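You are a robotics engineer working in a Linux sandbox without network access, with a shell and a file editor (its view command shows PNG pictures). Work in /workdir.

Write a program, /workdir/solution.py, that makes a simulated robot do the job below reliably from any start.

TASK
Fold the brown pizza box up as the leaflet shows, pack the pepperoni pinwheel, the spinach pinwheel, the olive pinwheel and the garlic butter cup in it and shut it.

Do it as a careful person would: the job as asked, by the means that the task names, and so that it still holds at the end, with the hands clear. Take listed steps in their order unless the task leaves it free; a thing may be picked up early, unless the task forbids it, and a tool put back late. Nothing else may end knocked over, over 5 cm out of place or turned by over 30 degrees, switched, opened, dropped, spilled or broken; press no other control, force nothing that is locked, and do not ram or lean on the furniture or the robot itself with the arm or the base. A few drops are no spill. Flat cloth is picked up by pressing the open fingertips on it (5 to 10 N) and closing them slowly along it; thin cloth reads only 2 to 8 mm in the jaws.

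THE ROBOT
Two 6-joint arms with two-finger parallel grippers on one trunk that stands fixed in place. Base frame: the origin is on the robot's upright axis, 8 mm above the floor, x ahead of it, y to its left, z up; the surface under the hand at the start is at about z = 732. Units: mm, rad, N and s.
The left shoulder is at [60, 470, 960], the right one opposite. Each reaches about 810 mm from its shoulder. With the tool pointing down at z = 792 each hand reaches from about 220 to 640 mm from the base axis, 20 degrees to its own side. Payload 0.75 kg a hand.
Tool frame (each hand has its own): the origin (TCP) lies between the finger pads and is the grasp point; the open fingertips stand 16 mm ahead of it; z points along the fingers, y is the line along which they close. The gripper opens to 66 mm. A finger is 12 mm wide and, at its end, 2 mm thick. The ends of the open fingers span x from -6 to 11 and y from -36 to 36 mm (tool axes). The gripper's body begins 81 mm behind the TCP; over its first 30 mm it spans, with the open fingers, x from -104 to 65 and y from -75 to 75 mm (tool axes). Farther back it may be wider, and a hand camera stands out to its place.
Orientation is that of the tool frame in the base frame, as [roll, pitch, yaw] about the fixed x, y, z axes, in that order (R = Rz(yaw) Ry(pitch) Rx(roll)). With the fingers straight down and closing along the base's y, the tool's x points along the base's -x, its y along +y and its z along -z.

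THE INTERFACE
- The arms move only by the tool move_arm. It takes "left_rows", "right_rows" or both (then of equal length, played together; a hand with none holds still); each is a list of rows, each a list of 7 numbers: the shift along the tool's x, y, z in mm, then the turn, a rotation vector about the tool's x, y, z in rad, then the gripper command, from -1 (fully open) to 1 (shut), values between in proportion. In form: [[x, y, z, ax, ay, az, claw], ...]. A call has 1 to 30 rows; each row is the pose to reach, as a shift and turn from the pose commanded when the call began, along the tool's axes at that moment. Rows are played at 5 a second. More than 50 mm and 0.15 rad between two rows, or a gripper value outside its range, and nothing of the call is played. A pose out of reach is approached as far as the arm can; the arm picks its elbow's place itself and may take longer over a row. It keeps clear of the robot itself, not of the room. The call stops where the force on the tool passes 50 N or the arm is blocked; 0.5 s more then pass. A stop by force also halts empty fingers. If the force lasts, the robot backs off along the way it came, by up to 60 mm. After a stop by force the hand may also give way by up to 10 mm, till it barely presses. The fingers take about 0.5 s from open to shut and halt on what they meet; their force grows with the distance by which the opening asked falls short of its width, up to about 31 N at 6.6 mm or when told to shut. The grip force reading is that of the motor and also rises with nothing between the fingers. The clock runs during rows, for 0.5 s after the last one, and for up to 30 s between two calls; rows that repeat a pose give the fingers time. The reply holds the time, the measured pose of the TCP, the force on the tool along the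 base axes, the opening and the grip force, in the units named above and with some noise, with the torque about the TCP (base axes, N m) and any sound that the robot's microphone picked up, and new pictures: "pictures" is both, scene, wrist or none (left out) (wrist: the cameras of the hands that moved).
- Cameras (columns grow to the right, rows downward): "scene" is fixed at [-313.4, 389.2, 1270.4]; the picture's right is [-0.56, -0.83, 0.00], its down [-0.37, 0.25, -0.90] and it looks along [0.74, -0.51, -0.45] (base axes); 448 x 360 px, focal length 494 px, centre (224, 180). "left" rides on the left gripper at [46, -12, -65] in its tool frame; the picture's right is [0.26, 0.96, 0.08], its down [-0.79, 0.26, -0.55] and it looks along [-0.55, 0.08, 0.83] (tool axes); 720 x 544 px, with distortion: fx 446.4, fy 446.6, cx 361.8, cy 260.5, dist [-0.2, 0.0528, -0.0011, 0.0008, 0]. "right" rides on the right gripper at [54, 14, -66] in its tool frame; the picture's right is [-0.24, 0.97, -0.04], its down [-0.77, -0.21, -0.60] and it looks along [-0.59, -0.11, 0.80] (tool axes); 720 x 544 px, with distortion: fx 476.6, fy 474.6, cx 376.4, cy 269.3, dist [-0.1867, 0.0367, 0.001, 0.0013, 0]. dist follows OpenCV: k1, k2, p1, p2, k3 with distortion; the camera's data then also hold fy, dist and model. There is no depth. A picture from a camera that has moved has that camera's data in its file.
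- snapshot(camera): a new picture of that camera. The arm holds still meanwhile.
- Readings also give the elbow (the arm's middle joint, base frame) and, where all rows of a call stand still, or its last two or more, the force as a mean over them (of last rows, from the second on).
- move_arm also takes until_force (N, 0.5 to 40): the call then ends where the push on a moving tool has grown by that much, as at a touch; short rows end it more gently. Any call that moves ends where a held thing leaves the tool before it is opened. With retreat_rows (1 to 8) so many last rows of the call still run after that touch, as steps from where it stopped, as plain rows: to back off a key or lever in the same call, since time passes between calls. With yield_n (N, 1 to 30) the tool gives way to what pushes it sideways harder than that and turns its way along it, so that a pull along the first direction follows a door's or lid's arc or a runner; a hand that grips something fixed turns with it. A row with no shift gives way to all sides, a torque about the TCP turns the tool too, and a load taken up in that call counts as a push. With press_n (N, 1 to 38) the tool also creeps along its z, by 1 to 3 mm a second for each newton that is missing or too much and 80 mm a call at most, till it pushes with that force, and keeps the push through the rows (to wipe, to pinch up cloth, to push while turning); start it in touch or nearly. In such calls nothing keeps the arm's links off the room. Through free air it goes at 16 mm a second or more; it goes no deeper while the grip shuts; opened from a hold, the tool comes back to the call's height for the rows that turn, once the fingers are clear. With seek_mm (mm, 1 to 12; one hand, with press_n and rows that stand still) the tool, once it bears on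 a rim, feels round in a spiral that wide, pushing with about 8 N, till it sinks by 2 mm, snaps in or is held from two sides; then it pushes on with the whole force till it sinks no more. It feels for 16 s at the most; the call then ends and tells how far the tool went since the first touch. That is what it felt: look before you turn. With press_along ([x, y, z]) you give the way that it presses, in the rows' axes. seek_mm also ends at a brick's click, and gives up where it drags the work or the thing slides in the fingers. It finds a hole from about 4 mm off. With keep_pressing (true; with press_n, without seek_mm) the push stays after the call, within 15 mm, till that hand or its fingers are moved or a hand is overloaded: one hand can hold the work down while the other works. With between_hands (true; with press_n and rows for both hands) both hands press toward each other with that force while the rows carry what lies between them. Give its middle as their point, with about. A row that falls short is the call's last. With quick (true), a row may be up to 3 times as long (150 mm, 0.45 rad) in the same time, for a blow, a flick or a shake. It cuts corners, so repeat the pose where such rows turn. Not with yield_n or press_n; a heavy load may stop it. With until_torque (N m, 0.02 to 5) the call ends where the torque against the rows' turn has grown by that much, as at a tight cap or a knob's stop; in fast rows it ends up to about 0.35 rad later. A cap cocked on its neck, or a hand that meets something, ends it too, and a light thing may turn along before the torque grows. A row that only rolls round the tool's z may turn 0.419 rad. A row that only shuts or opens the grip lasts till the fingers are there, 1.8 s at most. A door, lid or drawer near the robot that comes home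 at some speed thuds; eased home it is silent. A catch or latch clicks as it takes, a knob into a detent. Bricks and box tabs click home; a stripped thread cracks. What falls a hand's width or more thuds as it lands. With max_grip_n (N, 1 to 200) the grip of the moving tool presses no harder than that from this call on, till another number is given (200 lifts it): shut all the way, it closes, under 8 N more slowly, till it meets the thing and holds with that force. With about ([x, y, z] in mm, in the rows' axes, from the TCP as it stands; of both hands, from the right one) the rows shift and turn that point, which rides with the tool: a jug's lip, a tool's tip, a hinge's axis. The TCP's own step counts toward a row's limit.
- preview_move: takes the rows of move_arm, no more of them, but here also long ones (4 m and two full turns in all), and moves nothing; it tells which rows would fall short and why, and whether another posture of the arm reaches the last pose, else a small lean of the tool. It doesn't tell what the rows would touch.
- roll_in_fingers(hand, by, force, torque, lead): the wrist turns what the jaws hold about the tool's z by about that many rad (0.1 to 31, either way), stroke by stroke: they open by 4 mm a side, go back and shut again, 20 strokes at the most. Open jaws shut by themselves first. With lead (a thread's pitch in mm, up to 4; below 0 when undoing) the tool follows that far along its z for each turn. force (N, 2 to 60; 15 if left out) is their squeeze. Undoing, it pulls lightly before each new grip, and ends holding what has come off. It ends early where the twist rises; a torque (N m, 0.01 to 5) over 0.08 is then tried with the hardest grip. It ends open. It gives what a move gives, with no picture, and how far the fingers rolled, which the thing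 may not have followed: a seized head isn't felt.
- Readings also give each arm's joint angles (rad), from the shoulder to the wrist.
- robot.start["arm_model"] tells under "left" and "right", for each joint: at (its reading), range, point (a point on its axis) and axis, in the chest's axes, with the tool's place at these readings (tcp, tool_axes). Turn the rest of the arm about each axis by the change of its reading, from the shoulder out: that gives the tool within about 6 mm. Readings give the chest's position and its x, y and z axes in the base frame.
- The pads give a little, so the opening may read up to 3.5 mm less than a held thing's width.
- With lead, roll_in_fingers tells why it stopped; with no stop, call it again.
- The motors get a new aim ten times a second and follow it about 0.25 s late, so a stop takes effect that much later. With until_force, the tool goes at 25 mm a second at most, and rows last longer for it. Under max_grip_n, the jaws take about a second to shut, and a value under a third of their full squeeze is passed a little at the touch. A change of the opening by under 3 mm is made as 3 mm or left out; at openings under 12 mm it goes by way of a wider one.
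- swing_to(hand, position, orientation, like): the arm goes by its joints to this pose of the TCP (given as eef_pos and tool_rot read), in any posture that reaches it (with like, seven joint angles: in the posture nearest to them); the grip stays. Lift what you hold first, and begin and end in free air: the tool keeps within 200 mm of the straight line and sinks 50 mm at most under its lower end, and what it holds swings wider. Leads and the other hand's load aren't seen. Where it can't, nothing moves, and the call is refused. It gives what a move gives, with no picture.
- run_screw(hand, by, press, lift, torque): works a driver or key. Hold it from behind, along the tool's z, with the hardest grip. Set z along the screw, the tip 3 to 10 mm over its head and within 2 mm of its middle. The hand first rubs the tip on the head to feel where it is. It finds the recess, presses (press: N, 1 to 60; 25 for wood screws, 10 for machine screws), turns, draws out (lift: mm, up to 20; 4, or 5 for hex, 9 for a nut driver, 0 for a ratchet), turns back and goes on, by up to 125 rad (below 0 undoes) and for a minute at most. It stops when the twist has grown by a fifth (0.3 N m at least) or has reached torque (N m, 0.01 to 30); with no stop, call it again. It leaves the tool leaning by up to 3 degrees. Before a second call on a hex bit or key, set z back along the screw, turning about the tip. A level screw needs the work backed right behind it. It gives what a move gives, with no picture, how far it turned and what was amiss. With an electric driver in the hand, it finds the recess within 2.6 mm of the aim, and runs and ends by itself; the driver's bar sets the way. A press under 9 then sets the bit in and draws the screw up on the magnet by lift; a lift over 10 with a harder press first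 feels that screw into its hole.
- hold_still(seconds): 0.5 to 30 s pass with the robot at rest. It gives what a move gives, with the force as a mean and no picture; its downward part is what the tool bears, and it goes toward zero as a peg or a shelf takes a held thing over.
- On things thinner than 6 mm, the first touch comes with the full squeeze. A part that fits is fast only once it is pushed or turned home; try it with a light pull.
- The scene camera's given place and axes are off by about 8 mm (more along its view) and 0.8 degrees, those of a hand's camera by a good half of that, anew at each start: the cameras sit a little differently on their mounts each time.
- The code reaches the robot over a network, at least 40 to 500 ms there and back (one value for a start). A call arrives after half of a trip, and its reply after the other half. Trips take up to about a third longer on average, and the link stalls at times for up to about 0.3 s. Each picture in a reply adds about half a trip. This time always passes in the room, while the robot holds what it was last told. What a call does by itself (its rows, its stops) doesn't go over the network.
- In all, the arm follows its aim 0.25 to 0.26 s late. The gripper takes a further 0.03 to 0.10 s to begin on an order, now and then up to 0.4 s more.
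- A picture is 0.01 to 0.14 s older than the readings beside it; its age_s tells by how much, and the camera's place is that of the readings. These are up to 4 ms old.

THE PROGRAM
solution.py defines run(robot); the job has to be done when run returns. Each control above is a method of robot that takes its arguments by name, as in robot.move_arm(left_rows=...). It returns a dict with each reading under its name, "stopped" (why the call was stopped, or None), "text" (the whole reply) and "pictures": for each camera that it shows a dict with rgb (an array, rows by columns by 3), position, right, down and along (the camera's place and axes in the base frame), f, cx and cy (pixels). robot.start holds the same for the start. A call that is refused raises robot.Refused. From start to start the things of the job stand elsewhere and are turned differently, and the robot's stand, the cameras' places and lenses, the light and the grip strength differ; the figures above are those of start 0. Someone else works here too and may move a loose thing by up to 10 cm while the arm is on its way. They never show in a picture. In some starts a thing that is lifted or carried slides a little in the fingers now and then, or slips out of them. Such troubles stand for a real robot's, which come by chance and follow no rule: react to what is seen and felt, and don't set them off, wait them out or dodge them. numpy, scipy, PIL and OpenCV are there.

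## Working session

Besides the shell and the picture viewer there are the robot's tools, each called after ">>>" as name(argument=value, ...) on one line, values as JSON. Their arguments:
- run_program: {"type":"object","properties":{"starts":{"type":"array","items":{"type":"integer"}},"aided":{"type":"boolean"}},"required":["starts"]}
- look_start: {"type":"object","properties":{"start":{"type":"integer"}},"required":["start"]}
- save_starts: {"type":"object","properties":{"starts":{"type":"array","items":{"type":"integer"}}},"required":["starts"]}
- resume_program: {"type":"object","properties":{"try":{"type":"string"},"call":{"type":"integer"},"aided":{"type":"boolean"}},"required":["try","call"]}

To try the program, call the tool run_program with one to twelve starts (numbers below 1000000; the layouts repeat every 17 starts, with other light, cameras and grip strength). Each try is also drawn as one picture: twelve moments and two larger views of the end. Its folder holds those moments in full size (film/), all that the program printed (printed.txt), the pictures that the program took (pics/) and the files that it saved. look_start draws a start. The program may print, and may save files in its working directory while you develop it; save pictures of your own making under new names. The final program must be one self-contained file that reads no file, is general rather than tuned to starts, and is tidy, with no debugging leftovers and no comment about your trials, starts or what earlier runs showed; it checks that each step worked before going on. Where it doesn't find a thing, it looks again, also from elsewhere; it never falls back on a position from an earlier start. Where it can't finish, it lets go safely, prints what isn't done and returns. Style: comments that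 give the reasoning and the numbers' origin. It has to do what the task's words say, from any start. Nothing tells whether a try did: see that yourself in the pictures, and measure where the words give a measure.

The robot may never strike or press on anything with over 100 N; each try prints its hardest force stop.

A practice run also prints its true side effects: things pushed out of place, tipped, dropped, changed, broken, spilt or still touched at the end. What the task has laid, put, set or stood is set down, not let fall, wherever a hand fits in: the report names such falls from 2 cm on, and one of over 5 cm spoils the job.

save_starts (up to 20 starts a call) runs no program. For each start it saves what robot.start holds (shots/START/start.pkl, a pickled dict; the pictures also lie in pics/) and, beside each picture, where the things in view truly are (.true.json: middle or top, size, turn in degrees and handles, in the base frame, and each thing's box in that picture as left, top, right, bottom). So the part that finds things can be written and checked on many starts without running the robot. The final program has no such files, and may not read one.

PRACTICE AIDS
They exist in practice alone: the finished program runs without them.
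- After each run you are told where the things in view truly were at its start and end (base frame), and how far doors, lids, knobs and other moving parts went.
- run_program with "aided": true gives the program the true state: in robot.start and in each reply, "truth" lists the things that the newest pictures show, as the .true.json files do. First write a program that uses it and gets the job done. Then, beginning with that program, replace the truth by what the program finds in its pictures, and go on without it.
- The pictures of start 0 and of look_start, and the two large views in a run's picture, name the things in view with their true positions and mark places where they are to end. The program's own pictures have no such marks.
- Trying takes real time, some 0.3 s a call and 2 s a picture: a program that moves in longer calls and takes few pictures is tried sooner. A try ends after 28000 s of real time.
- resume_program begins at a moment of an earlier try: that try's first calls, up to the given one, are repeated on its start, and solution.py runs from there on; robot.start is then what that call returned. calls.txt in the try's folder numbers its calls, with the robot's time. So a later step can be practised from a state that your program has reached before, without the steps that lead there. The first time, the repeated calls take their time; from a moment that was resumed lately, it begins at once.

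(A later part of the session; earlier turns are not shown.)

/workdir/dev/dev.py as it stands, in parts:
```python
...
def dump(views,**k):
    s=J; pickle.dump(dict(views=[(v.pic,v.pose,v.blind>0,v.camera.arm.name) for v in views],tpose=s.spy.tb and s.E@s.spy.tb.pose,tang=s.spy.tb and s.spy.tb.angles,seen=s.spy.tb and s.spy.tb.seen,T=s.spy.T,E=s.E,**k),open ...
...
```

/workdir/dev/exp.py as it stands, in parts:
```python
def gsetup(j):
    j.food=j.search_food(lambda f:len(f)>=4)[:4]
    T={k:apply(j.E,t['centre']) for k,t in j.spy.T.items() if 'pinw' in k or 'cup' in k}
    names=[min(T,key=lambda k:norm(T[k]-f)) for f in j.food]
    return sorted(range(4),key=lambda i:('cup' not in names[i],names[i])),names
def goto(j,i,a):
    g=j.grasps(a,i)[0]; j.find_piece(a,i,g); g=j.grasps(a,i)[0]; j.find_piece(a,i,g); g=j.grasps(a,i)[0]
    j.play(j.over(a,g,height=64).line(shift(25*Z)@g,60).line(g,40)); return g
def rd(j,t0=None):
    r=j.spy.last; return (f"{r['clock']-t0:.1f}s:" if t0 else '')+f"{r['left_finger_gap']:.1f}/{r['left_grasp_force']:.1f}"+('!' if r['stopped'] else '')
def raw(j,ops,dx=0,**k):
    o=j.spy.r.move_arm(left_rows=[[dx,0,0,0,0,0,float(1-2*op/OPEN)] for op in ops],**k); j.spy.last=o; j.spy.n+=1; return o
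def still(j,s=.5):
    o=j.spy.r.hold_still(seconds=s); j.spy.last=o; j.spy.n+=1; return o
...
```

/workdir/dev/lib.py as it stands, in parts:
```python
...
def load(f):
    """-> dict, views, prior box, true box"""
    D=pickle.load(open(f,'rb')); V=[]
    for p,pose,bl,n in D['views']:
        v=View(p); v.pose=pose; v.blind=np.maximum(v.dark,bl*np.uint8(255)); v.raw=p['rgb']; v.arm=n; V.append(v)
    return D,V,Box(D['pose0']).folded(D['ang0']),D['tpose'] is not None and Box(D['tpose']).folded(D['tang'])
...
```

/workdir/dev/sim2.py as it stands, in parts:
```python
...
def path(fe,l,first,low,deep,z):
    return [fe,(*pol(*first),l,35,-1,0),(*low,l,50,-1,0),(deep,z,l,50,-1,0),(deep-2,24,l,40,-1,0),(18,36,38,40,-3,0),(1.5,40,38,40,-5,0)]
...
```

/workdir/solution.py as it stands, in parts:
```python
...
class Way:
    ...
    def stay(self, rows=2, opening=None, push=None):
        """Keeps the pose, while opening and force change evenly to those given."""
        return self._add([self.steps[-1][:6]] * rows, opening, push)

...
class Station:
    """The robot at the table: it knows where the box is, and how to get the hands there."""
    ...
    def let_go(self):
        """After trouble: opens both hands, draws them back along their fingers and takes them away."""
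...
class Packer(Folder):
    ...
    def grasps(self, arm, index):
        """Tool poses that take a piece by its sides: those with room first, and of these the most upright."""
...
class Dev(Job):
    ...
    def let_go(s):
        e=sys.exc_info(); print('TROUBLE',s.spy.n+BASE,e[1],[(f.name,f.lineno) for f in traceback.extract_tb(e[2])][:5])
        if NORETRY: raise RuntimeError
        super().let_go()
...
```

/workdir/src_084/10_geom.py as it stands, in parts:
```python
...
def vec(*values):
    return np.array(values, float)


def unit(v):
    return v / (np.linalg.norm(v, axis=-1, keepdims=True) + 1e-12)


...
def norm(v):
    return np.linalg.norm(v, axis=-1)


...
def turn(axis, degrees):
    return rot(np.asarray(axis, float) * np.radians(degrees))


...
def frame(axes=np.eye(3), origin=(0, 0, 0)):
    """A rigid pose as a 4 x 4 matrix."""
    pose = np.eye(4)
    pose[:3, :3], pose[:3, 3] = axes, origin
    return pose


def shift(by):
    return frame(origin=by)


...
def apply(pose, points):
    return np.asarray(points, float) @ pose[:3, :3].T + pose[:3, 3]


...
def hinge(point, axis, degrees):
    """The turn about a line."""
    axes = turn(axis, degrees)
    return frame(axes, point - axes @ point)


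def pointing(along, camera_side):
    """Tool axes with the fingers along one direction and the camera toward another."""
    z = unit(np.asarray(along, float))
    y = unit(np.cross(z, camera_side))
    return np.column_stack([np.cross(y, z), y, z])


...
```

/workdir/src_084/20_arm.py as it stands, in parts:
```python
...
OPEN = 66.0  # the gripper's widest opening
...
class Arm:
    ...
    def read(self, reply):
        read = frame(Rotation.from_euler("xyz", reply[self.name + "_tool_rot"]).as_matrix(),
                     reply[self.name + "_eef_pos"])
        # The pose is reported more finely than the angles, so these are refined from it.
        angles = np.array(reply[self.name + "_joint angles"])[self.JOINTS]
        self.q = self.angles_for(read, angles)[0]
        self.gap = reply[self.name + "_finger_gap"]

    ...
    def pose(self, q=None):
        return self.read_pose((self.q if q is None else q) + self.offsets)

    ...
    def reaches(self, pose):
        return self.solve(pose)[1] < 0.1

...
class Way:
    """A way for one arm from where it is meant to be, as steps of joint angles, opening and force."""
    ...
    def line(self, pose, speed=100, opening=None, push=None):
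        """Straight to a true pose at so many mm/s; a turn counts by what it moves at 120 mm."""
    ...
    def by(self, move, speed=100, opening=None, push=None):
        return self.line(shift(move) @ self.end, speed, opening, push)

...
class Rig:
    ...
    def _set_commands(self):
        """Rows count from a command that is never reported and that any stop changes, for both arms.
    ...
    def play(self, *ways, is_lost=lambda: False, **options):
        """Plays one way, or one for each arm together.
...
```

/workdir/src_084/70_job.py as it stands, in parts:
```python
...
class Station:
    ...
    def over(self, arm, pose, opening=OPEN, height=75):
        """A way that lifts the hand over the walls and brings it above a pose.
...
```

>>> resume_program(try="088_start212", call=31, aided=true)

```text
start 212: the program ran to its end; ended at 587 s after 439 calls; force stops 0; side effects: pinwheel broken; picture: runs/090_start212/film.png
truly, at the start (base frame, mm): brown pizza box middle [376.0, -156.0, 745.0], turned 169.0 degrees; pepperoni pinwheel middle [294.0, 85.0, 752.0], turned 6.0 degrees; brown pizza box inside top [375.0, -157.0, 746.0], turned 169.0 degrees; spinach pinwheel middle [510.0, 116.0, 752.0], turned -74.0 degrees; olive pinwheel middle [587.0, 186.0, 752.0], turned 147.0 degrees; garlic butter cup middle [421.0, 72.0, 754.0], turned 77.0 degrees; brown pizza box right side middle [261.0, -133.0, 745.0], turned to 0.0 degrees (shut 90.0, open 0.0); brown pizza box inner wall middle [410.0, 21.0, 745.0], turned to 0.0 degrees (shut 90.0, open 0.0); brown pizza box wall top middle [405.0, -7.0, 745.0], turned to -0.0 degrees (shut 90.0, open 0.0); brown pizza box right front ear middle [285.0, -13.0, 745.0], turned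 to -0.0 degrees (shut 90.0, open 0.0); brown pizza box right back ear middle [237.0, -253.0, 745.0], turned to 0.0 degrees (shut 90.0, open 0.0); brown pizza box front wall middle [399.0, -36.0, 745.0], turned to -0.0 degrees (shut 90.0, open 0.0); brown pizza box back wall middle [352.0, -276.0, 745.0], turned to -0.0 degrees (shut 90.0, open 0.0); brown pizza box left side middle [491.0, -178.0, 745.0], turned to 0.0 degrees (shut 90.0, open 0.0); brown pizza box left front ear middle [514.0, -58.0, 745.0], turned to -0.0 degrees (shut 90.0, open 0.0); brown pizza box right lid wing middle [224.0, -373.0, 745.0], turned to 0.0 degrees (shut 90.0, open 0.0)
truly, at the end (base frame, mm): brown pizza box middle [376.0, -156.0, 745.0], turned 169.0 degrees; pepperoni pinwheel middle [348.0, 135.0, 752.0], turned 6.0 degrees; brown pizza box inside top [375.0, -157.0, 746.0], turned 169.0 degrees; spinach pinwheel middle [510.0, 116.0, 752.0], turned -72.0 degrees; olive pinwheel middle [589.0, 184.0, 752.0], turned 147.0 degrees; garlic butter cup middle [421.0, 72.0, 754.0], turned 77.0 degrees; brown pizza box inner wall middle [410.0, 21.0, 745.0], turned to 0.0 degrees (shut 90.0, open 0.0); brown pizza box wall top middle [405.0, -7.0, 745.0], turned to -0.0 degrees (shut 90.0, open 0.0); brown pizza box back wall middle [352.0, -276.0, 745.0], turned to -0.0 degrees (shut 90.0, open 0.0); brown pizza box left front ear middle [514.0, -58.0, 745.0], turned to -0.0 degrees (shut 90.0, open 0.0); brown pizza box lid middle [330.0, -390.0, 745.0], turned to 0.0 degrees (shut 90.0, open 0.0); brown pizza box front wall middle [399.0, -36.0, 745.0], turned to -0.0 degrees (shut 90.0, open 0.0); brown pizza box left lid wing middle [434.0, -415.0, 745.0], turned to 0.0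 degrees (shut 90.0, open 0.0); brown pizza box left back ear middle [467.0, -298.0, 745.0], turned to 0.0 degrees (shut 90.0, open 0.0); brown pizza box right lid wing middle [224.0, -373.0, 745.0], turned to 0.0 degrees (shut 90.0, open 0.0); brown pizza box right back ear middle [237.0, -253.0, 745.0], turned to 0.0 degrees (shut 90.0, open 0.0)
truly, parts that move: brown pizza box right side turns from 90 (shut) to 0 (open) degrees: 0 at the start, 0 to 0 on the way, 0 at the end; brown pizza box inner wall turns from 90 (shut) to 0 (open) degrees: 0 at the start, 0 to 0 on the way, 0 at the end; brown pizza box wall top turns from 90 (shut) to 0 (open) degrees: -0 at the start, -0 to -0 on the way, -0 at the end; brown pizza box right front ear turns from 90 (shut) to 0 (open) degrees: -0 at the start, -0 to -0 on the way, -0 at the end; brown pizza box right back ear turns from 90 (shut) to 0 (open) degrees: 0 at the start, 0 to 0 on the way, 0 at the end; brown pizza box front wall turns from 90 (shut) to 0 (open) degrees: -0 at the start, -0 to -0 on the way, -0 at the end; brown pizza box back wall turns from 90 (shut) to 0 (open) degrees: -0 at the start, -0 to -0 on the way, -0 at the end; brown pizza box left side turns from 90 (shut) to 0 (open) degrees: 0 at the start, 0 to 0 on the way, 0 at the end
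```

```bash
cd /workdir && grep '^G' runs/090_start212/printed.txt | cut -c1-120
```

```text
G olive 200 50.5 1.0s:50.0/0.0 50.0/0.0 50.0/0.1 50.0/0.2 50.0/0.1 50.0/0.0
G olive 200 50.0 1.0s:50.2/1.0 50.0/0.6 50.0/0.6 50.0/0.5 50.0/0.7 50.0/0.2
G olive 200 49.5 1.1s:50.0/0.1 50.0/0.0 50.0/0.1 50.0/0.2 50.0/0.1 50.0/0.0
G olive 200 49.0 1.1s:49.0/0.1 49.0/0.2 49.0/0.0 49.0/0.0 49.0/0.1 49.0/0.1
G olive 200 48.5 1.0s:49.0/0.1 49.0/0.1 49.0/0.1 49.0/0.0 49.0/0.1 49.0/0.1
G olive 200 48.0 1.0s:48.0/0.4 48.0/0.8 48.0/0.3 48.0/0.1 48.0/0.4 48.0/0.1
G olive 200 47.5 1.0s:46.2/3.9 46.2/3.1 46.2/3.4 46.2/3.1 46.2/2.9 46.2/3.6
G olive 200 47.0 1.7s:47.2/0.0 47.2/0.1 47.2/0.0 47.2/0.1 47.2/0.1 47.2/0.1
G olive 200 46.5 1.0s:47.0/0.0 47.0/0.1 47.0/0.0 47.0/0.0 47.0/0.1 47.0/0.0
G olive 200 46.0 1.0s:46.0/1.1 46.0/1.1 46.0/0.8 46.0/0.7 46.0/0.8 46.0/1.4
G olive 200 45.5 1.2s:44.5/3.9 44.5/3.6 44.5/3.7 44.5/4.0 44.5/3.6 44.5/3.7
G olive 200 45.0 1.0s:45.2/2.1 45.2/1.7 45.2/1.7 45.2/2.1 45.2/1.9 45.2/1.7
G olive 200 44.5 1.0s:44.8/3.0 44.8/2.7 44.8/3.0 44.8/2.8 44.8/2.9 44.8/2.8
G olive 200 44.0 1.8s:44.0/4.2! 44.0/4.1 44.0/4.9 44.0/4.4 44.0/3.9 44.0/4.3
G olive 200 43.5 2.0s:43.8/0.9! 43.8/1.0 43.8/0.9 43.8/0.9 43.8/1.1 43.8/0.8
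G peppe 9 50.5 1.7s:50.8/0.0 50.8/0.0 50.8/0.1 50.8/0.2 50.8/0.1 50.8/0.1
G peppe 9 50.0 1.5s:51.0/0.1 51.0/0.0 51.0/0.0 51.0/0.1 51.0/0.1 51.0/0.1
G peppe 9 49.5 1.7s:51.5/0.0 48.5/0.0 48.5/0.1 48.5/0.1 48.5/0.1 48.5/0.1
G peppe 9 49.0 1.6s:51.0/0.0 48.0/0.0 48.0/0.1 48.0/0.0 48.0/0.0 48.0/0.1
G peppe 9 48.5 1.6s:51.0/0.1 48.0/0.2 48.0/0.0 48.0/0.0 48.0/0.1 48.0/0.0
G peppe 9 48.0 1.8s:48.0/0.1 48.0/0.1 48.0/0.1 48.0/0.2 48.0/0.0 48.0/0.0
G peppe 9 47.5 1.8s:48.0/0.0 48.0/0.1 48.0/0.1 48.0/0.2 48.0/0.0 48.0/0.1
G peppe 9 47.0 2.0s:48.0/0.1 48.0/0.1 48.0/0.0 48.0/0.1 48.0/0.0 48.0/0.2
G peppe 9 46.5 2.1s:48.0/0.1 48.0/0.1 48.0/0.1 48.0/0.1 48.0/0.1 48.0/0.1
G peppe 9 46.0 2.6s:45.0/0.0 45.0/0.1 45.0/0.1 45.0/0.1 45.0/0.0 45.0/0.1
G peppe 9 45.5 1.8s:45.5/0.1 45.5/0.2 45.5/0.0 45.5/0.0 45.5/0.1 45.5/0.0
G peppe 9 45.0 2.0s:45.0/0.0 45.0/0.1 45.0/0.1 45.0/0.0 45.0/0.2 45.0/0.1
G peppe 9 44.5 1.9s:45.2/0.1 45.2/0.0 45.2/0.0 45.2/0.2 45.2/0.1 45.2/0.1
G peppe 9 44.0 2.0s:45.0/0.1 45.0/0.0 45.0/0.0 45.0/0.0 45.0/0.0 45.0/0.0
G peppe 9 43.5 2.0s:45.0/0.0 45.0/0.0 45.0/0.1 45.0/0.0 45.0/0.0 45.0/0.1
G spina 2 50.5 1.5s:51.0/0.0 51.0/0.1 51.0/0.0 51.0/0.0 51.0/0.1 51.0/0.1
G spina 2 50.0 1.6s:51.0/0.0 51.0/0.1 51.0/0.1 51.0/0.2 51.0/0.1 51.0/0.2
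G spina 2 49.5 1.6s:48.2/0.5 48.2/0.4 48.2/0.2 48.2/0.5 48.2/0.5 48.2/0.1
G spina 2 49.0 1.6s:48.2/0.0 48.2/0.5 48.2/0.5 48.2/0.8 48.2/0.6 48.2/0.4
G spina 2 48.5 1.8s:48.0/0.2 48.0/0.4 48.0/0.6 48.0/0.6 48.0/0.5 48.0/0.4
G spina 2 48.0 1.8s:48.0/0.2 48.0/0.1 48.0/0.6 48.0/0.1 48.0/0.1 48.0/0.8
G spina 2 47.5 1.6s:47.0/4.4 46.5/4.1 46.5/4.5 46.5/4.3 46.5/4.4 46.5/4.1
G spina 2 47.0 1.9s:47.5/7.9 47.5/1.3 47.5/2.2 47.5/1.9 47.5/1.8 47.5/2.0
G spina 2 46.5 2.1s:46.8/9.0 47.0/3.0 47.0/2.7 47.0/3.1 47.0/3.2 47.0/2.6
G spina 2 46.0 1.8s:46.5/11.0 50.0/0.0 47.5/2.4 47.5/1.9 47.5/2.1 47.5/1.6
G spina 2 45.5 3.1s:43.5/24.9! 43.5/24.9 43.5/24.7 43.5/25.2 43.5/24.4 43.5/24.6
G spina 2 45.0 1.9s:46.2/3.9 46.2/3.5 46.2/4.1 46.2/4.2 46.2/3.7 46.2/3.4
G spina 2 44.5 2.6s:44.8/10.3 46.0/4.3 46.0/4.6 46.0/4.6 46.0/4.6 46.0/4.2
G spina 2 44.0 2.6s:46.0/3.2 46.2/4.0 46.2/4.4 46.2/4.0 46.2/4.2 46.2/3.8
G spina 2 43.5 2.8s:46.2/4.0 46.2/4.4 46.2/4.8 46.2/3.8 46.2/4.3 46.2/4.1
```

```bash
cd /workdir && cat > dev/t_grip2.py <<'EOF'
import glob,re,pickle,sys,numpy as np,json,os
out=[]
for d in sorted(glob.glob('runs/07[459]_*')+glob.glob('runs/08[018]_*')):
    L=open(d+'/printed.txt').read().split('\n')
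    P=[(int(m[1]),float(m[2]),m[3],[(float(a),float(b)) for a,b in re.findall(r' g([\d.]+)/([\d.]+)',l)]) for l in L for m in [re.match(r'\[(\d+) (\d+)s\] P (\w+):',l)] if m]
    W={int(os.path.basename(w)[1:5]):w for w in glob.glob(d+'/w*_food.pkl')}
    o={}
    for i,(n,t,f,g) in enumerate(P):
        if f=='carry' and i and P[i-1][2]=='carry' and P[i-1][3][0][0]>64 and 30<g[0][0]<60 and i+1<len(P):
            ks=[k for k in W if n-4<k<n]
            if not ks: continue
            D=pickle.load(open(W[max(ks)],'rb')); pic,pose,_,hand=D['views'][-1]
            R={'left':[[0.26,0.96,0.08],[-0.79,0.26,-0.55],[-0.55,0.08,0.83]],'right':[[-0.24,0.97,-0.04],[-0.77,-0.21,-0.60],[-0.59,-0.11,0.80]]}[hand]
            tool=pose[:3,:3]@np.array(R); tcp=pose[:3,3]-tool@{'left':[46,-12,-65],'right':[54,14,-66]}[hand]+tool@[-20,0,60]
            T={k:t for k,t in D['T'].items() if 'pinw' in k or 'cup' in k}
            k=min(T,key=lambda k:np.linalg.norm(np.array(T[k]['centre'])-tcp))
            if 'cup' in k: continue
            th=(np.degrees(np.arctan2(tool[1,1],tool[0,1]))-T[k]['yaw'])%180
            gap,F=P[i+1][3][0]; lean=np.degrees(np.arccos(-tool[2,2]/np.linalg.norm(tool[:,2])))
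            o.setdefault(k[:3],[]).append(f"{th:3.0f}° L{lean:2.0f} {T[k]['size'][0]-gap:4.1f}/{F:.1f}"); out.append((d,k,th,lean,T[k]['size'][0]-gap,F))
    print(d[5:8],d[-3:],' | '.join(k+' '+', '.join(v) for k,v in sorted(o.items())))
pickle.dump(out,open('/tmp/grips.pkl','wb'))
EOF
python3 dev/t_grip2.py | cut -c1-200
```

```text
074 123 oli 130° L24  0.4/2.6, 129° L 4  0.2/1.9 | pep  75° L 4  0.8/3.0,  74° L 4  1.1/3.6 | spi 158° L 4  0.5/3.9, 158° L 4  0.2/2.8
074 137 oli  92° L 9  1.6/4.2 | pep  59° L22  1.4/5.0, 124° L 9  1.2/4.1 | spi  92° L 9  1.2/3.8
074 141 oli 109° L21  1.4/2.8,   6° L 5  0.0/2.0,   6° L 5  1.0/3.4 | pep  78° L 5  2.2/2.4,  77° L 5  2.3/3.4 | spi 152° L 7  0.8/2.9, 152° L 5  0.8/2.7
074 143 oli 146° L24  1.6/1.4, 143° L 5  2.3/2.3 | pep  34° L 5  2.5/1.8,  35° L 5  2.5/1.7 | spi  53° L 5  2.3/3.0,  53° L 5  1.2/1.9
074 147 oli  43° L 4  1.3/1.9,  17° L 4  2.0/2.8 | pep  27° L 4  0.7/2.9,  27° L 4  0.7/3.3 | spi 132° L20  1.3/3.0, 134° L 4  1.3/1.5
074 149 oli 179° L11  1.0/1.6, 178° L11  0.9/2.1 | pep 108° L42  2.6/2.1, 105° L30  2.6/2.1,  71° L11  2.6/2.9 | spi  85° L11  0.9/2.3,  85° L11  0.9/1.8
074 150 oli 138° L 5  3.0/3.3,  26° L10  2.4/3.9,  25° L10  2.6/10.2 | pep 107° L40  3.3/3.8, 131° L10  3.3/4.0 | spi 110° L10  1.9/3.1, 110° L10  2.4/4.0
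074 151 oli  91° L26  5.4/1.8,  60° L 4  6.2/3.0 | pep 152° L26  4.5/2.5, 151° L 4  4.5/2.1 | spi  75° L 4  4.6/2.4,  76° L 4  5.8/2.3
075 136 oli  41° L17  3.0/1.6, 174° L12  1.6/1.7 | pep  42° L12  3.5/4.5, 148° L12  0.9/1.0 | spi  43° L12  3.8/4.9,  18° L12  2.8/2.9
075 137 oli  42° L 9  2.0/2.6 | pep  59° L22  1.4/4.5, 124° L 9  1.4/4.3 | spi  92° L 9  0.5/1.8
075 138 oli 176° L 8  2.2/2.8, 175° L 8  2.4/2.5 | pep 152° L 8  2.6/4.0, 154° L 8  2.2/3.3 | spi  82° L28  2.5/2.4,  77° L 8  3.5/3.3
075 139 oli 122° L 3  2.2/2.7, 118° L 4  1.8/1.6 | pep  38° L35  2.2/3.9,  66° L 4  2.2/2.7 | spi 108° L 7  3.2/2.9, 108° L 4  3.6/3.9
075 140 oli 122° L30  2.7/3.2 | pep  67° L 7  2.0/2.5 | spi 161° L 7  2.9/2.8
075 142 oli  71° L11  3.6/3.3,  70° L 8  3.8/3.2 | pep   5° L 8  1.6/1.0,   6° L 8  2.5/2.7 | spi 128° L 8  2.5/2.6, 127° L 8  1.8/1.2
075 144 oli  95° L15  5.1/2.7,  93° L10  6.6/2.8 | pep  24° L10  2.9/1.6,  18° L10  3.2/2.2 | spi 124° L10  3.2/3.2, 125° L10  2.5/1.8
075 164 oli  43° L 7  4.5/3.4 | pep  28° L 7  1.4/1.9 | spi 133° L23  3.0/4.1
079 137 oli  42° L 9  2.2/3.4 | pep 125° L 9  1.4/4.2 | spi  92° L 9  0.5/2.5
080 140 oli 123° L 7  2.5/2.5 | pep  67° L 7  2.9/3.3 | spi 161° L 7  2.2/1.8
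081 145 oli  49° L 7  4.5/3.7,  49° L 8  3.2/1.3 | pep  96° L 8  1.5/1.7,  97° L 8  1.5/1.4 | spi 105° L 7  4.0/4.7, 105° L 8  4.0/3.9
081 146 oli  62° L 4  1.0/1.7,  62° L 4  1.4/2.2 | pep 100° L 4  2.4/2.4, 101° L 4  2.4/2.6 | spi   7° L 4  2.4/4.1,   8° L 4  2.1/3.3
081 148 oli  60° L 7  2.5/1.7,  60° L 7  4.5/3.2 | pep 178° L 7  2.2/2.1, 152° L 7  1.8/1.5 | spi  83° L39  3.0/0.6,  47° L 7  4.5/3.4
081 152 oli   6° L13  2.9/2.3 | pep  66° L 9  2.5/2.7 | spi  64° L 9  1.8/1.3
081 153 oli  20° L19  3.9/3.5, 176° L 5  2.8/4.4 | pep 149° L 8  1.7/1.5, 149° L 5  2.0/4.0 | spi  45° L 5  3.2/3.2,  20° L 5  3.2/4.1
081 154 oli  92° L 5  0.9/1.3,  42° L 5  2.4/1.5 | pep  55° L26  1.5/2.0, 123° L 5  1.5/2.3, 124° L 5  1.2/2.0 | spi  92° L 5  1.5/3.1,  91° L 5  1.5/3.7
081 155 oli 180° L 4  1.1/0.9, 180° L 4  2.6/4.5 | pep 156° L 4  2.4/5.0, 157° L 4  2.0/2.8 | spi  84° L21  2.8/4.5,  82° L 4  2.0/2.3
081 156 oli 119° L 2  2.1/2.9, 119° L 3  2.1/3.3 | pep  35° L37  2.2/4.3,  64° L 3  2.0/3.0 | spi 105° L 9  3.3/3.1, 106° L 3  3.3/2.3
088 207 oli 114° L 9  2.0/4.0, 114° L 9  1.8/2.9 | pep  35° L35  1.8/3.6,  58° L10  2.0/4.0 | spi 101° L10  3.0/3.0, 101° L10  3.1/3.7
088 208 oli 125° L22  0.8/2.4, 123° L 6  0.3/1.6 | pep  68° L 6  1.1/3.1,  67° L 6  1.0/3.3 | spi 159° L 6  1.5/3.2, 160° L 6  1.5/3.9
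088 209 oli  28° L40  1.5/2.7, 169° L10  1.5/2.3 | pep  72° L10  2.4/3.2,  71° L10  2.4/4.2 | spi 147° L14  0.5/1.1, 159° L10  2.2/3.2
088 210 oli  77° L 7  4.0/2.7,  76° L 2  4.0/2.8 | pep  12° L 1  2.8/2.4,  15° L 1  2.8/2.5 | spi 134° L 1  3.2/2.7, 138° L 1  3.2/3.0
088 211 oli 152° L31  1.8/1.7, 152° L 7  3.0/4.1 | pep  42° L 7  3.0/4.0,  43° L 7  3.0/3.1 | spi  62° L 7  1.4/2.2,  61° L 7  1.8/2.4
088 212 oli  91° L 7  3.2/3.8,  92° L 6  2.5/3.2 | pep  21° L 7  2.2/4.1,  21° L 7  2.5/5.2 | spi 122° L 7  1.5/1.7, 122° L 7  1.8/2.5
088 213 oli  44° L 9  7.8/7.8,  42° L 9 10.2/3.0 | pep  91° L 9  4.6/3.9,  91° L 9  4.6/3.9 | spi 100° L 9  4.2/1.7, 100° L 9  4.2/2.1
088 215 oli  36° L 6 10.7/4.2,  15° L 6 10.9/3.4 | pep  20° L 6  8.5/3.4,  19° L 6 10.7/3.4 | spi 136° L11  6.5/2.7, 136° L 6  8.3/3.7
```

```bash
cd /workdir && cat >> dev/exp.py <<'EOF'
def gb(j):
    order,names=gsetup(j); a=j.left
    o=j.spy.r.snapshot(camera='left'); print('G keys',list(o),o['text'][:300])
    o=j.spy.r.preview_move(left_rows=[[0,0,0,0,0,0,-1]]); print('G keys',list(o),o['text'][:300])
    for i,(mg,start) in zip(order[1:],RECIPES):
        goto(j,i,a)
        for n in range(5):
            if start<OPEN: raw(j,[start,start],max_grip_n=200)
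            t=j.spy.last['clock']; o=[rd(j)]; raw(j,[0],max_grip_n=mg); o.append(rd(j,t))
            for k in range(7): still(j); o.append(rd(j))
            raw(j,[OPEN,OPEN]); print('G',names[i][:5],mg,start,*o); j.rig._set_commands()
        j.play(Way(a).by(70*Z))
RECIPES=[(5,66),(3.5,66),(2,55.5)]
EOF
./mk gb 088_215 begin -n
```

```text
resume runs/088_start215 31
```

>>> resume_program(try="088_start215", call=31, aided=true)

```text
start 215: the program ran to its end; ended at 375 s after 207 calls; force stops 0; side effects: pinwheel broken; pinwheel broken; picture: runs/091_start215/film.png
truly, at the start (base frame, mm): brown pizza box middle [291.0, -163.0, 732.0], turned -179.0 degrees; pepperoni pinwheel middle [449.0, 191.0, 740.0], turned 29.0 degrees; brown pizza box inside top [292.0, -164.0, 733.0], turned -179.0 degrees; spinach pinwheel middle [525.0, 41.0, 740.0], turned -83.0 degrees; olive pinwheel middle [384.0, 157.0, 740.0], turned -150.0 degrees; brown pizza box inner wall middle [290.0, 17.0, 732.0], turned to 0.0 degrees (shut 90.0, open 0.0); brown pizza box left front ear middle [407.0, -39.0, 732.0], turned to -0.0 degrees (shut 90.0, open 0.0); brown pizza box wall top middle [290.0, -11.0, 732.0], turned to -0.0 degrees (shut 90.0, open 0.0); brown pizza box front wall middle [290.0, -40.0, 732.0], turned to -0.0 degrees (shut 90.0, open 0.0); brown pizza box left side middle [409.0, -161.0, 732.0], turned to 0.0 degrees (shut 90.0, open 0.0); brown pizza box back wall middle [293.0, -285.0, 732.0], turned to -0.0 degrees (shut 90.0, open 0.0); brown pizza box left back ear middle [410.0, -283.0, 732.0], turned to 0.0 degrees (shut 90.0, open 0.0); pizza box leaflet middle [611.0, -264.0, 863.0], turned -87.0 degrees;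 brown pizza box lid middle [294.0, -402.0, 732.0], turned to 0.0 degrees (shut 90.0, open 0.0); brown pizza box left lid wing middle [401.0, -404.0, 732.0], turned to 0.0 degrees (shut 90.0, open 0.0)
truly, at the end (base frame, mm): brown pizza box middle [291.0, -163.0, 732.0], turned -179.0 degrees; pepperoni pinwheel middle [448.0, 192.0, 740.0], turned 31.0 degrees; brown pizza box inside top [292.0, -164.0, 733.0], turned -179.0 degrees; spinach pinwheel middle [544.0, 125.0, 740.0], turned -85.0 degrees; olive pinwheel middle [385.0, 158.0, 740.0], turned -149.0 degrees; garlic butter cup middle [243.0, 131.0, 741.0], turned -52.0 degrees; brown pizza box back wall middle [293.0, -285.0, 732.0], turned to -0.0 degrees (shut 90.0, open 0.0); brown pizza box left back ear middle [410.0, -283.0, 732.0], turned to 0.0 degrees (shut 90.0, open 0.0); brown pizza box left lid wing middle [401.0, -404.0, 732.0], turned to 0.0 degrees (shut 90.0, open 0.0); brown pizza box lid middle [294.0, -402.0, 732.0], turned to 0.0 degrees (shut 90.0, open 0.0); brown pizza box left front ear middle [407.0, -39.0, 732.0], turned to -0.0 degrees (shut 90.0, open 0.0); brown pizza box left side middle [409.0, -161.0, 732.0], turned to 0.0 degrees (shut 90.0, open 0.0); brown pizza box right back ear middle [176.0, -285.0, 732.0], turned to 0.0 degrees (shut 90.0, open 0.0); brown pizza box right lid wing middle [187.0, -406.0, 732.0], turned to 0.0 degrees (shut 90.0, open 0.0); brown pizza box lid flap middle [295.0, -514.0, 732.0], turned to 0.0 degrees (shut 90.0, open 0.0); pizza box leaflet middle [611.0, -264.0, 863.0], turned -87.0 degrees
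truly, parts that move: brown pizza box inner wall turns from 90 (shut) to 0 (open) degrees: 0 at the start, 0 to 0 on the way, 0 at the end; brown pizza box left front ear turns from 90 (shut) to 0 (open) degrees: -0 at the start, -0 to -0 on the way, -0 at the end; brown pizza box wall top turns from 90 (shut) to 0 (open) degrees: -0 at the start, -0 to -0 on the way, -0 at the end; brown pizza box front wall turns from 90 (shut) to 0 (open) degrees: -0 at the start, -0 to -0 on the way, -0 at the end; brown pizza box left side turns from 90 (shut) to 0 (open) degrees: 0 at the start, 0 to 0 on the way, 0 at the end; brown pizza box back wall turns from 90 (shut) to 0 (open) degrees: -0 at the start, -0 to -0 on the way, -0 at the end; brown pizza box left back ear turns from 90 (shut) to 0 (open) degrees: 0 at the start, 0 to 0 on the way, 0 at the end; brown pizza box lid turns from 90 (shut) to 0 (open) degrees: 0 at the start, 0 to 0 on the way, 0 at the end
```

```bash
cd /workdir && grep -A1 '^G keys' runs/091_start215/printed.txt | cut -c1-420; grep '^G' runs/091_start215/printed.txt | grep -v keys | cut -c1-140
```

```text
G keys ['stopped', 'text', 'taken', 'truth', 'pictures'] taken
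G keys ['stopped', 'text', 'every row is in reach', 'truth', 'pictures'] every row is in reach
[38 94s] P find_piece:1661 r[  56. -169.  180.] d[-1.  -0.   0.3] F[-6. -3. -0.] g66.0/0.0 | 292 -163 732 yaw 1  
G olive 5 66 66.0/0.0 2.2s:45.1/8.8 43.3/3.6 43.3/4.1 43.3/3.4 43.3/4.0 43.3/3.5 43.3/3.6 43.3/4.3
G olive 5 66 66.0/0.1 2.2s:44.2/8.6 42.7/4.4 42.7/4.2 42.7/3.9 42.7/3.9 42.7/3.9 42.7/3.6 42.7/3.9
G olive 5 66 65.8/0.1 2.4s:43.1/7.9 42.9/3.1 42.9/3.3 42.9/3.1 42.9/3.4 42.9/3.6 42.9/3.4 42.9/3.6
G olive 5 66 66.0/0.0 2.9s:42.7/5.1 42.5/4.1 42.5/4.1 42.5/3.5 42.5/4.0 42.5/4.6 42.5/4.1 42.5/4.5
G olive 5 66 66.0/0.0 2.2s:44.0/3.1 42.2/4.0 42.2/3.2 42.2/3.8 42.2/3.6 42.2/3.6 42.2/3.3 42.2/2.8
G peppe 3.5 66 66.0/0.0 2.1s:45.8/2.0 42.2/8.7 41.4/3.4 41.4/3.0 41.4/3.2 41.4/2.9 41.4/2.6 41.4/3.1
G peppe 3.5 66 66.0/0.2 3.1s:39.8/8.0 38.9/3.5 38.9/2.8 38.9/3.1 38.9/2.6 38.9/3.0 38.9/3.3 38.9/3.7
G peppe 3.5 66 66.0/0.0 2.6s:39.6/1.5 37.4/3.0 37.8/4.1 37.8/3.9 37.8/3.4 37.8/3.7 37.8/4.1 37.6/3.9
G peppe 3.5 66 65.8/0.0 3.3s:36.7/2.0 37.0/3.4 37.0/3.8 37.0/4.3 37.0/4.0 37.0/3.7 37.0/3.3 37.0/3.0
G peppe 3.5 66 66.0/0.1 2.9s:37.2/2.9 37.4/2.8 37.4/2.9 37.2/2.5 37.2/2.9 37.2/2.5 37.2/3.2 37.2/2.8
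G spina 2 55.5 56.1/0.0 2.2s:43.6/11.1 43.6/3.5 43.6/2.6 43.6/2.3 43.6/3.3 43.6/2.6 43.6/2.2 43.6/2.9
G spina 2 55.5 55.4/0.2 2.1s:41.8/0.1 42.0/4.1 42.0/3.6 42.0/2.8 42.0/2.8 42.0/3.4 42.0/3.5 42.0/3.2
G spina 2 55.5 56.1/0.1 1.6s:43.6/7.3 39.8/1.6 40.0/4.6 40.0/4.1 40.0/4.0 40.0/3.4 40.0/4.0 40.0/3.5
G spina 2 55.5 56.1/0.1 2.5s:38.5/8.4 38.5/3.7 38.5/3.8 38.5/4.4 38.5/3.5 38.5/3.3 38.5/3.5 38.5/3.2
G spina 2 55.5 56.1/0.0 2.5s:38.5/6.4 38.1/4.1 38.1/3.6 38.1/4.0 38.1/3.6 38.1/3.4 38.1/3.7 38.1/3.7
```

```bash
cd /workdir && cat >> dev/exp.py <<'EOF'
def gc(j):
    order,names=gsetup(j); a=j.left; R=iter(RECIPES)
    for i in order[1:]:
        g=goto(j,i,a)
        for yaw in (0,90):
            if yaw:
                j.play(Way(a).by(50*Z)); g=hinge(j.food[i],Z,yaw)@g
                g=frame(turn(unit(g[:3,2]),0)@g[:3,:3],g[:3,3])
                g0=hinge(j.food[i],Z,-yaw)@g; p=apply(g0,(3,0,6)); ax=pointing(-Z,g[:3,0]); g=frame(ax,p-ax@vec(3,0,6))
                if not a.reaches(shift(50*Z)@g): print('G skip'); next(R); continue
                j.play(j.over(a,g,height=64).line(shift(25*Z)@g,60).line(g,40))
            mg,start=next(R); o=[]
            for n in range(5):
                if start<OPEN: raw(j,[start,start],max_grip_n=200)
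                raw(j,[0],max_grip_n=mg); o.append(rd(j)); still(j,2.5); o[-1]+='>'+rd(j)
                raw(j,[OPEN,OPEN]); j.rig._set_commands()
            print('G',names[i][:5],yaw,mg,start,*o)
        j.play(Way(a).by(70*Z))
RECIPES=[(6,66),(7.5,66),(5,66),(4.3,66),(5,66),(6,66)]
EOF
./mk gc 088_215 begin -n
```

```text
resume runs/088_start215 31
```

>>> resume_program(try="088_start215", call=31, aided=true)

```text
start 215: the program ran to its end; ended at 408 s after 167 calls; force stops 0; side effects: pinwheel broken; pinwheel broken; pinwheel broken; picture: runs/092_start215/film.png
truly, at the start (base frame, mm): brown pizza box middle [291.0, -163.0, 732.0], turned -179.0 degrees; pepperoni pinwheel middle [449.0, 191.0, 740.0], turned 29.0 degrees; brown pizza box inside top [292.0, -164.0, 733.0], turned -179.0 degrees; spinach pinwheel middle [525.0, 41.0, 740.0], turned -83.0 degrees; olive pinwheel middle [384.0, 157.0, 740.0], turned -150.0 degrees; brown pizza box inner wall middle [290.0, 17.0, 732.0], turned to 0.0 degrees (shut 90.0, open 0.0); brown pizza box left front ear middle [407.0, -39.0, 732.0], turned to -0.0 degrees (shut 90.0, open 0.0); brown pizza box wall top middle [290.0, -11.0, 732.0], turned to -0.0 degrees (shut 90.0, open 0.0); brown pizza box front wall middle [290.0, -40.0, 732.0], turned to -0.0 degrees (shut 90.0, open 0.0); brown pizza box left side middle [409.0, -161.0, 732.0], turned to 0.0 degrees (shut 90.0, open 0.0); brown pizza box back wall middle [293.0, -285.0, 732.0], turned to -0.0 degrees (shut 90.0, open 0.0); brown pizza box left back ear middle [410.0, -283.0, 732.0], turned to 0.0 degrees (shut 90.0, open 0.0); pizza box leaflet middle [611.0, -264.0, 863.0], turned -87.0 degrees;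 brown pizza box lid middle [294.0, -402.0, 732.0], turned to 0.0 degrees (shut 90.0, open 0.0); brown pizza box left lid wing middle [401.0, -404.0, 732.0], turned to 0.0 degrees (shut 90.0, open 0.0)
truly, at the end (base frame, mm): brown pizza box middle [291.0, -163.0, 732.0], turned -179.0 degrees; pepperoni pinwheel middle [448.0, 193.0, 740.0], turned 34.0 degrees; brown pizza box inside top [292.0, -164.0, 733.0], turned -179.0 degrees; spinach pinwheel middle [545.0, 122.0, 740.0], turned -86.0 degrees; olive pinwheel middle [384.0, 159.0, 740.0], turned -154.0 degrees; garlic butter cup middle [243.0, 131.0, 741.0], turned -52.0 degrees; brown pizza box back wall middle [293.0, -285.0, 732.0], turned to -0.0 degrees (shut 90.0, open 0.0); brown pizza box left back ear middle [410.0, -283.0, 732.0], turned to 0.0 degrees (shut 90.0, open 0.0); brown pizza box left lid wing middle [401.0, -404.0, 732.0], turned to 0.0 degrees (shut 90.0, open 0.0); brown pizza box lid middle [294.0, -402.0, 732.0], turned to 0.0 degrees (shut 90.0, open 0.0); brown pizza box left front ear middle [407.0, -39.0, 732.0], turned to -0.0 degrees (shut 90.0, open 0.0); brown pizza box left side middle [409.0, -161.0, 732.0], turned to 0.0 degrees (shut 90.0, open 0.0); brown pizza box right back ear middle [176.0, -285.0, 732.0], turned to 0.0 degrees (shut 90.0, open 0.0); brown pizza box right lid wing middle [187.0, -406.0, 732.0], turned to 0.0 degrees (shut 90.0, open 0.0); brown pizza box lid flap middle [295.0, -514.0, 732.0], turned to 0.0 degrees (shut 90.0, open 0.0); pizza box leaflet middle [611.0, -264.0, 863.0], turned -87.0 degrees
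truly, parts that move: brown pizza box inner wall turns from 90 (shut) to 0 (open) degrees: 0 at the start, 0 to 0 on the way, 0 at the end; brown pizza box left front ear turns from 90 (shut) to 0 (open) degrees: -0 at the start, -0 to -0 on the way, -0 at the end; brown pizza box wall top turns from 90 (shut) to 0 (open) degrees: -0 at the start, -0 to -0 on the way, -0 at the end; brown pizza box front wall turns from 90 (shut) to 0 (open) degrees: -0 at the start, -0 to -0 on the way, -0 at the end; brown pizza box left side turns from 90 (shut) to 0 (open) degrees: 0 at the start, 0 to 0 on the way, 0 at the end; brown pizza box back wall turns from 90 (shut) to 0 (open) degrees: -0 at the start, -0 to -0 on the way, -0 at the end; brown pizza box left back ear turns from 90 (shut) to 0 (open) degrees: 0 at the start, 0 to 0 on the way, 0 at the end; brown pizza box lid turns from 90 (shut) to 0 (open) degrees: 0 at the start, 0 to 0 on the way, 0 at the end
```

```bash
cd /workdir && grep -E '^G|CRASH' -A0 runs/092_start215/printed.txt | cut -c1-160
```

```text
G olive 0 6 66 43.3/4.5>41.1/4.8 40.7/4.9>40.5/4.6 40.3/4.9>40.0/4.0 40.0/4.9>39.8/4.7 41.6/3.5>38.9/4.9
--
G olive 90 7.5 66 44.0/7.2>39.6/4.9 40.9/3.2>39.4/4.9 39.8/6.0>38.1/5.1 38.7/5.2>37.2/5.3 37.4/6.2>37.0/6.0
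--
G peppe 0 5 66 43.3/4.9>42.9/3.5 43.6/2.0>41.6/4.7 42.2/8.2>41.1/3.0 41.4/3.0>40.3/3.6 40.7/2.7>39.6/4.0
--
G peppe 90 4.3 66 44.9/2.6>42.0/3.3 40.5/1.3>40.3/3.0 40.7/2.6>40.7/2.8 40.7/7.5>40.0/3.0 39.4/10.5>39.4/3.2
--
G spina 0 5 66 45.5/7.3>44.7/2.9 43.8/3.7>43.8/3.7 44.2/8.8>43.8/3.3 44.2/3.7>42.9/3.4 42.2/3.9>42.2/3.8
--
CRASH Traceback (most recent call last):
```

```bash
cd /workdir; ls -d runs/014*; grep -i -E 'grip|gap' runs/014*/printed.txt | head -20 | cut -c1-200; grep -n 'max_grip' runs/014*/solution.py | head -5 | cut -c1-200; grep -A12 CRASH runs/092_start215/printed.txt | tail -4 | cut -c1-200
cat >> dev/exp.py <<'EOF'
def gd(j):
    order,names=gsetup(j)
    for i,mg in zip(order[1:],MGS):
        try:
            a=j.left if j.grasps(j.left,i) else j.right; g=goto(j,i,a); o=[]
            def r(): return f"{a.gap:.1f}/{j.rig.reply[a.name+'_grasp_force']:.1f}"
            for n in range(5):
                j.rig.play(Way(a).stay(1,opening=0).stay(4),max_grip_n=mg); s=r(); F=[]
                for w in (30*Z,40*Y,-40*Y,None):
                    j.rig.play(Way(a).line(g,45) if w is None else Way(a).by(w,45).stay(2)); F.append(j.rig.reply[a.name+'_grasp_force'])
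                o.append(s+f'>{a.gap:.1f}/{np.median(F):.1f}')
                j.rig.play(Way(a).stay(1,opening=OPEN).stay(10))
            print('G',names[i][:5],j.spy.T[names[i]]['size'][0],mg,*o)
            j.play(Way(a).by(70*Z))
        except Exception as e: print('G fail',names[i],repr(e)); Station.let_go(j)
MGS=(4.5,5.2,6)
EOF
./mk begin,gd -n
```

```text
runs/014_start16
runs/014_start7
runs/014_start16/printed.txt:[36 86s] grip 50.5 3.1 | 320 -168 750 yaw 2  
runs/014_start16/printed.txt:[42 100s] grip 44.5 5.4 | 320 -168 750 yaw 2  
runs/014_start16/printed.txt:[48 115s] grip 44.4 5.4 | 320 -168 750 yaw 2  
runs/014_start16/printed.txt:[54 133s] grip 44.0 5.4 | 321 -167 750 yaw 2  
runs/014_start16/printed.txt:[72 182s]   edge tip [51.1  1.5 -0.7] aim [50.5  0.  -2. ] F [23. -6.  3.] gap 66.0 | 338 49 750 yaw -1  
runs/014_start16/printed.txt:[73 185s]   prised tip [34.4  1.3 36.8] aim [34.5  0.  36.8] F [19. -4.  4.] gap 66.0 | 338 49 750 yaw -0  fS=48
runs/014_start16/printed.txt:[77 191s]   pushed to 70 tip [14.2 -0.2 35.2] aim [14.7  0.  33.2] F [11. -7. -4.] gap 66.0 | 338 49 750 yaw -0  fS=72
runs/014_start16/printed.txt:[81 197s]   pushed to 90 tip [ 1.6  0.2 36.9] aim [ 1.5  0.  36.5] F [12. -6. -3.] gap 66.0 | 338 49 750 yaw -0  fS=90
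runs/014_start16/printed.txt:[85 204s]   pushed to 100 tip [-5.  -0.4 37.1] aim [-4.9  0.  36.2] F [12. -7. -2.] gap 66.0 | 338 49 750 yaw -0  fS=100
runs/014_start16/printed.txt:[89 211s]   pushed to 106 tip [-7.5  0.1 36.9] aim [-8.6  0.  35.5] F [11. -5. -3.] gap 66.0 | 338 49 750 yaw -0  fS=104
runs/014_start16/printed.txt:[93 218s]   pushed to 112 tip [-12.5  -1.1  34.2] aim [-12.3   0.   34.4] F [11. -8. -2.] gap 66.0 | 338 49 750 yaw -0  fS=112
runs/014_start16/printed.txt:[97 224s]   pushed to 118 tip [-16.2  -1.   33.5] aim [-15.8   0.   32.9] F [12. -7. -3.] gap 66.0 | 338 49 750 yaw -0  fS=118
runs/014_start16/printed.txt:[101 231s]   pushed to 124 tip [-18.1  -0.4  31.2] aim [-19.2   0.   31.1] F [10. -7. -2.] gap 66.0 | 338 49 750 yaw -0  fS=122
runs/014_start16/printed.txt:[105 238s]   pushed to 130 tip [-21.3  -1.5  30.1] aim [-22.3   0.   28.9] F [10. -6. -3.] gap 66.0 | 338 49 750 yaw -0  fS=127
runs/014_start16/printed.txt:left_finger_gap: 66.0
runs/014_start16/printed.txt:right_finger_gap: 65.1
runs/014_start7/printed.txt:[36 86s] grip 45.5 2.5 | 450 -235 743 yaw -4  
runs/014_start7/printed.txt:[42 101s] grip 42.9 8.0 | 450 -235 743 yaw -4  
runs/014_start7/printed.txt:[48 118s] grip 41.9 8.7 | 450 -235 743 yaw -4  
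runs/014_start16/solution.py:569:        self.play(Way(arm).stay(1, opening=0).stay(4), max_grip_n=4.5)
runs/014_start7/solution.py:569:        self.play(Way(arm).stay(1, opening=0).stay(4), max_grip_n=4.5)
  File "solution.py", line 278, in _reach
    raise Failed(f"the {self.arm.name} hand cannot reach {pose[:3, 3].round()}")
<run_path>.Failed: the left hand cannot reach [546. 123. 753.]
```

```bash
cd /workdir && sed -i 's/^MGS=.*/MGS=(2,5,6)/' dev/exp.py && ./mk begin,gd -n
```

```text
(no output)
```

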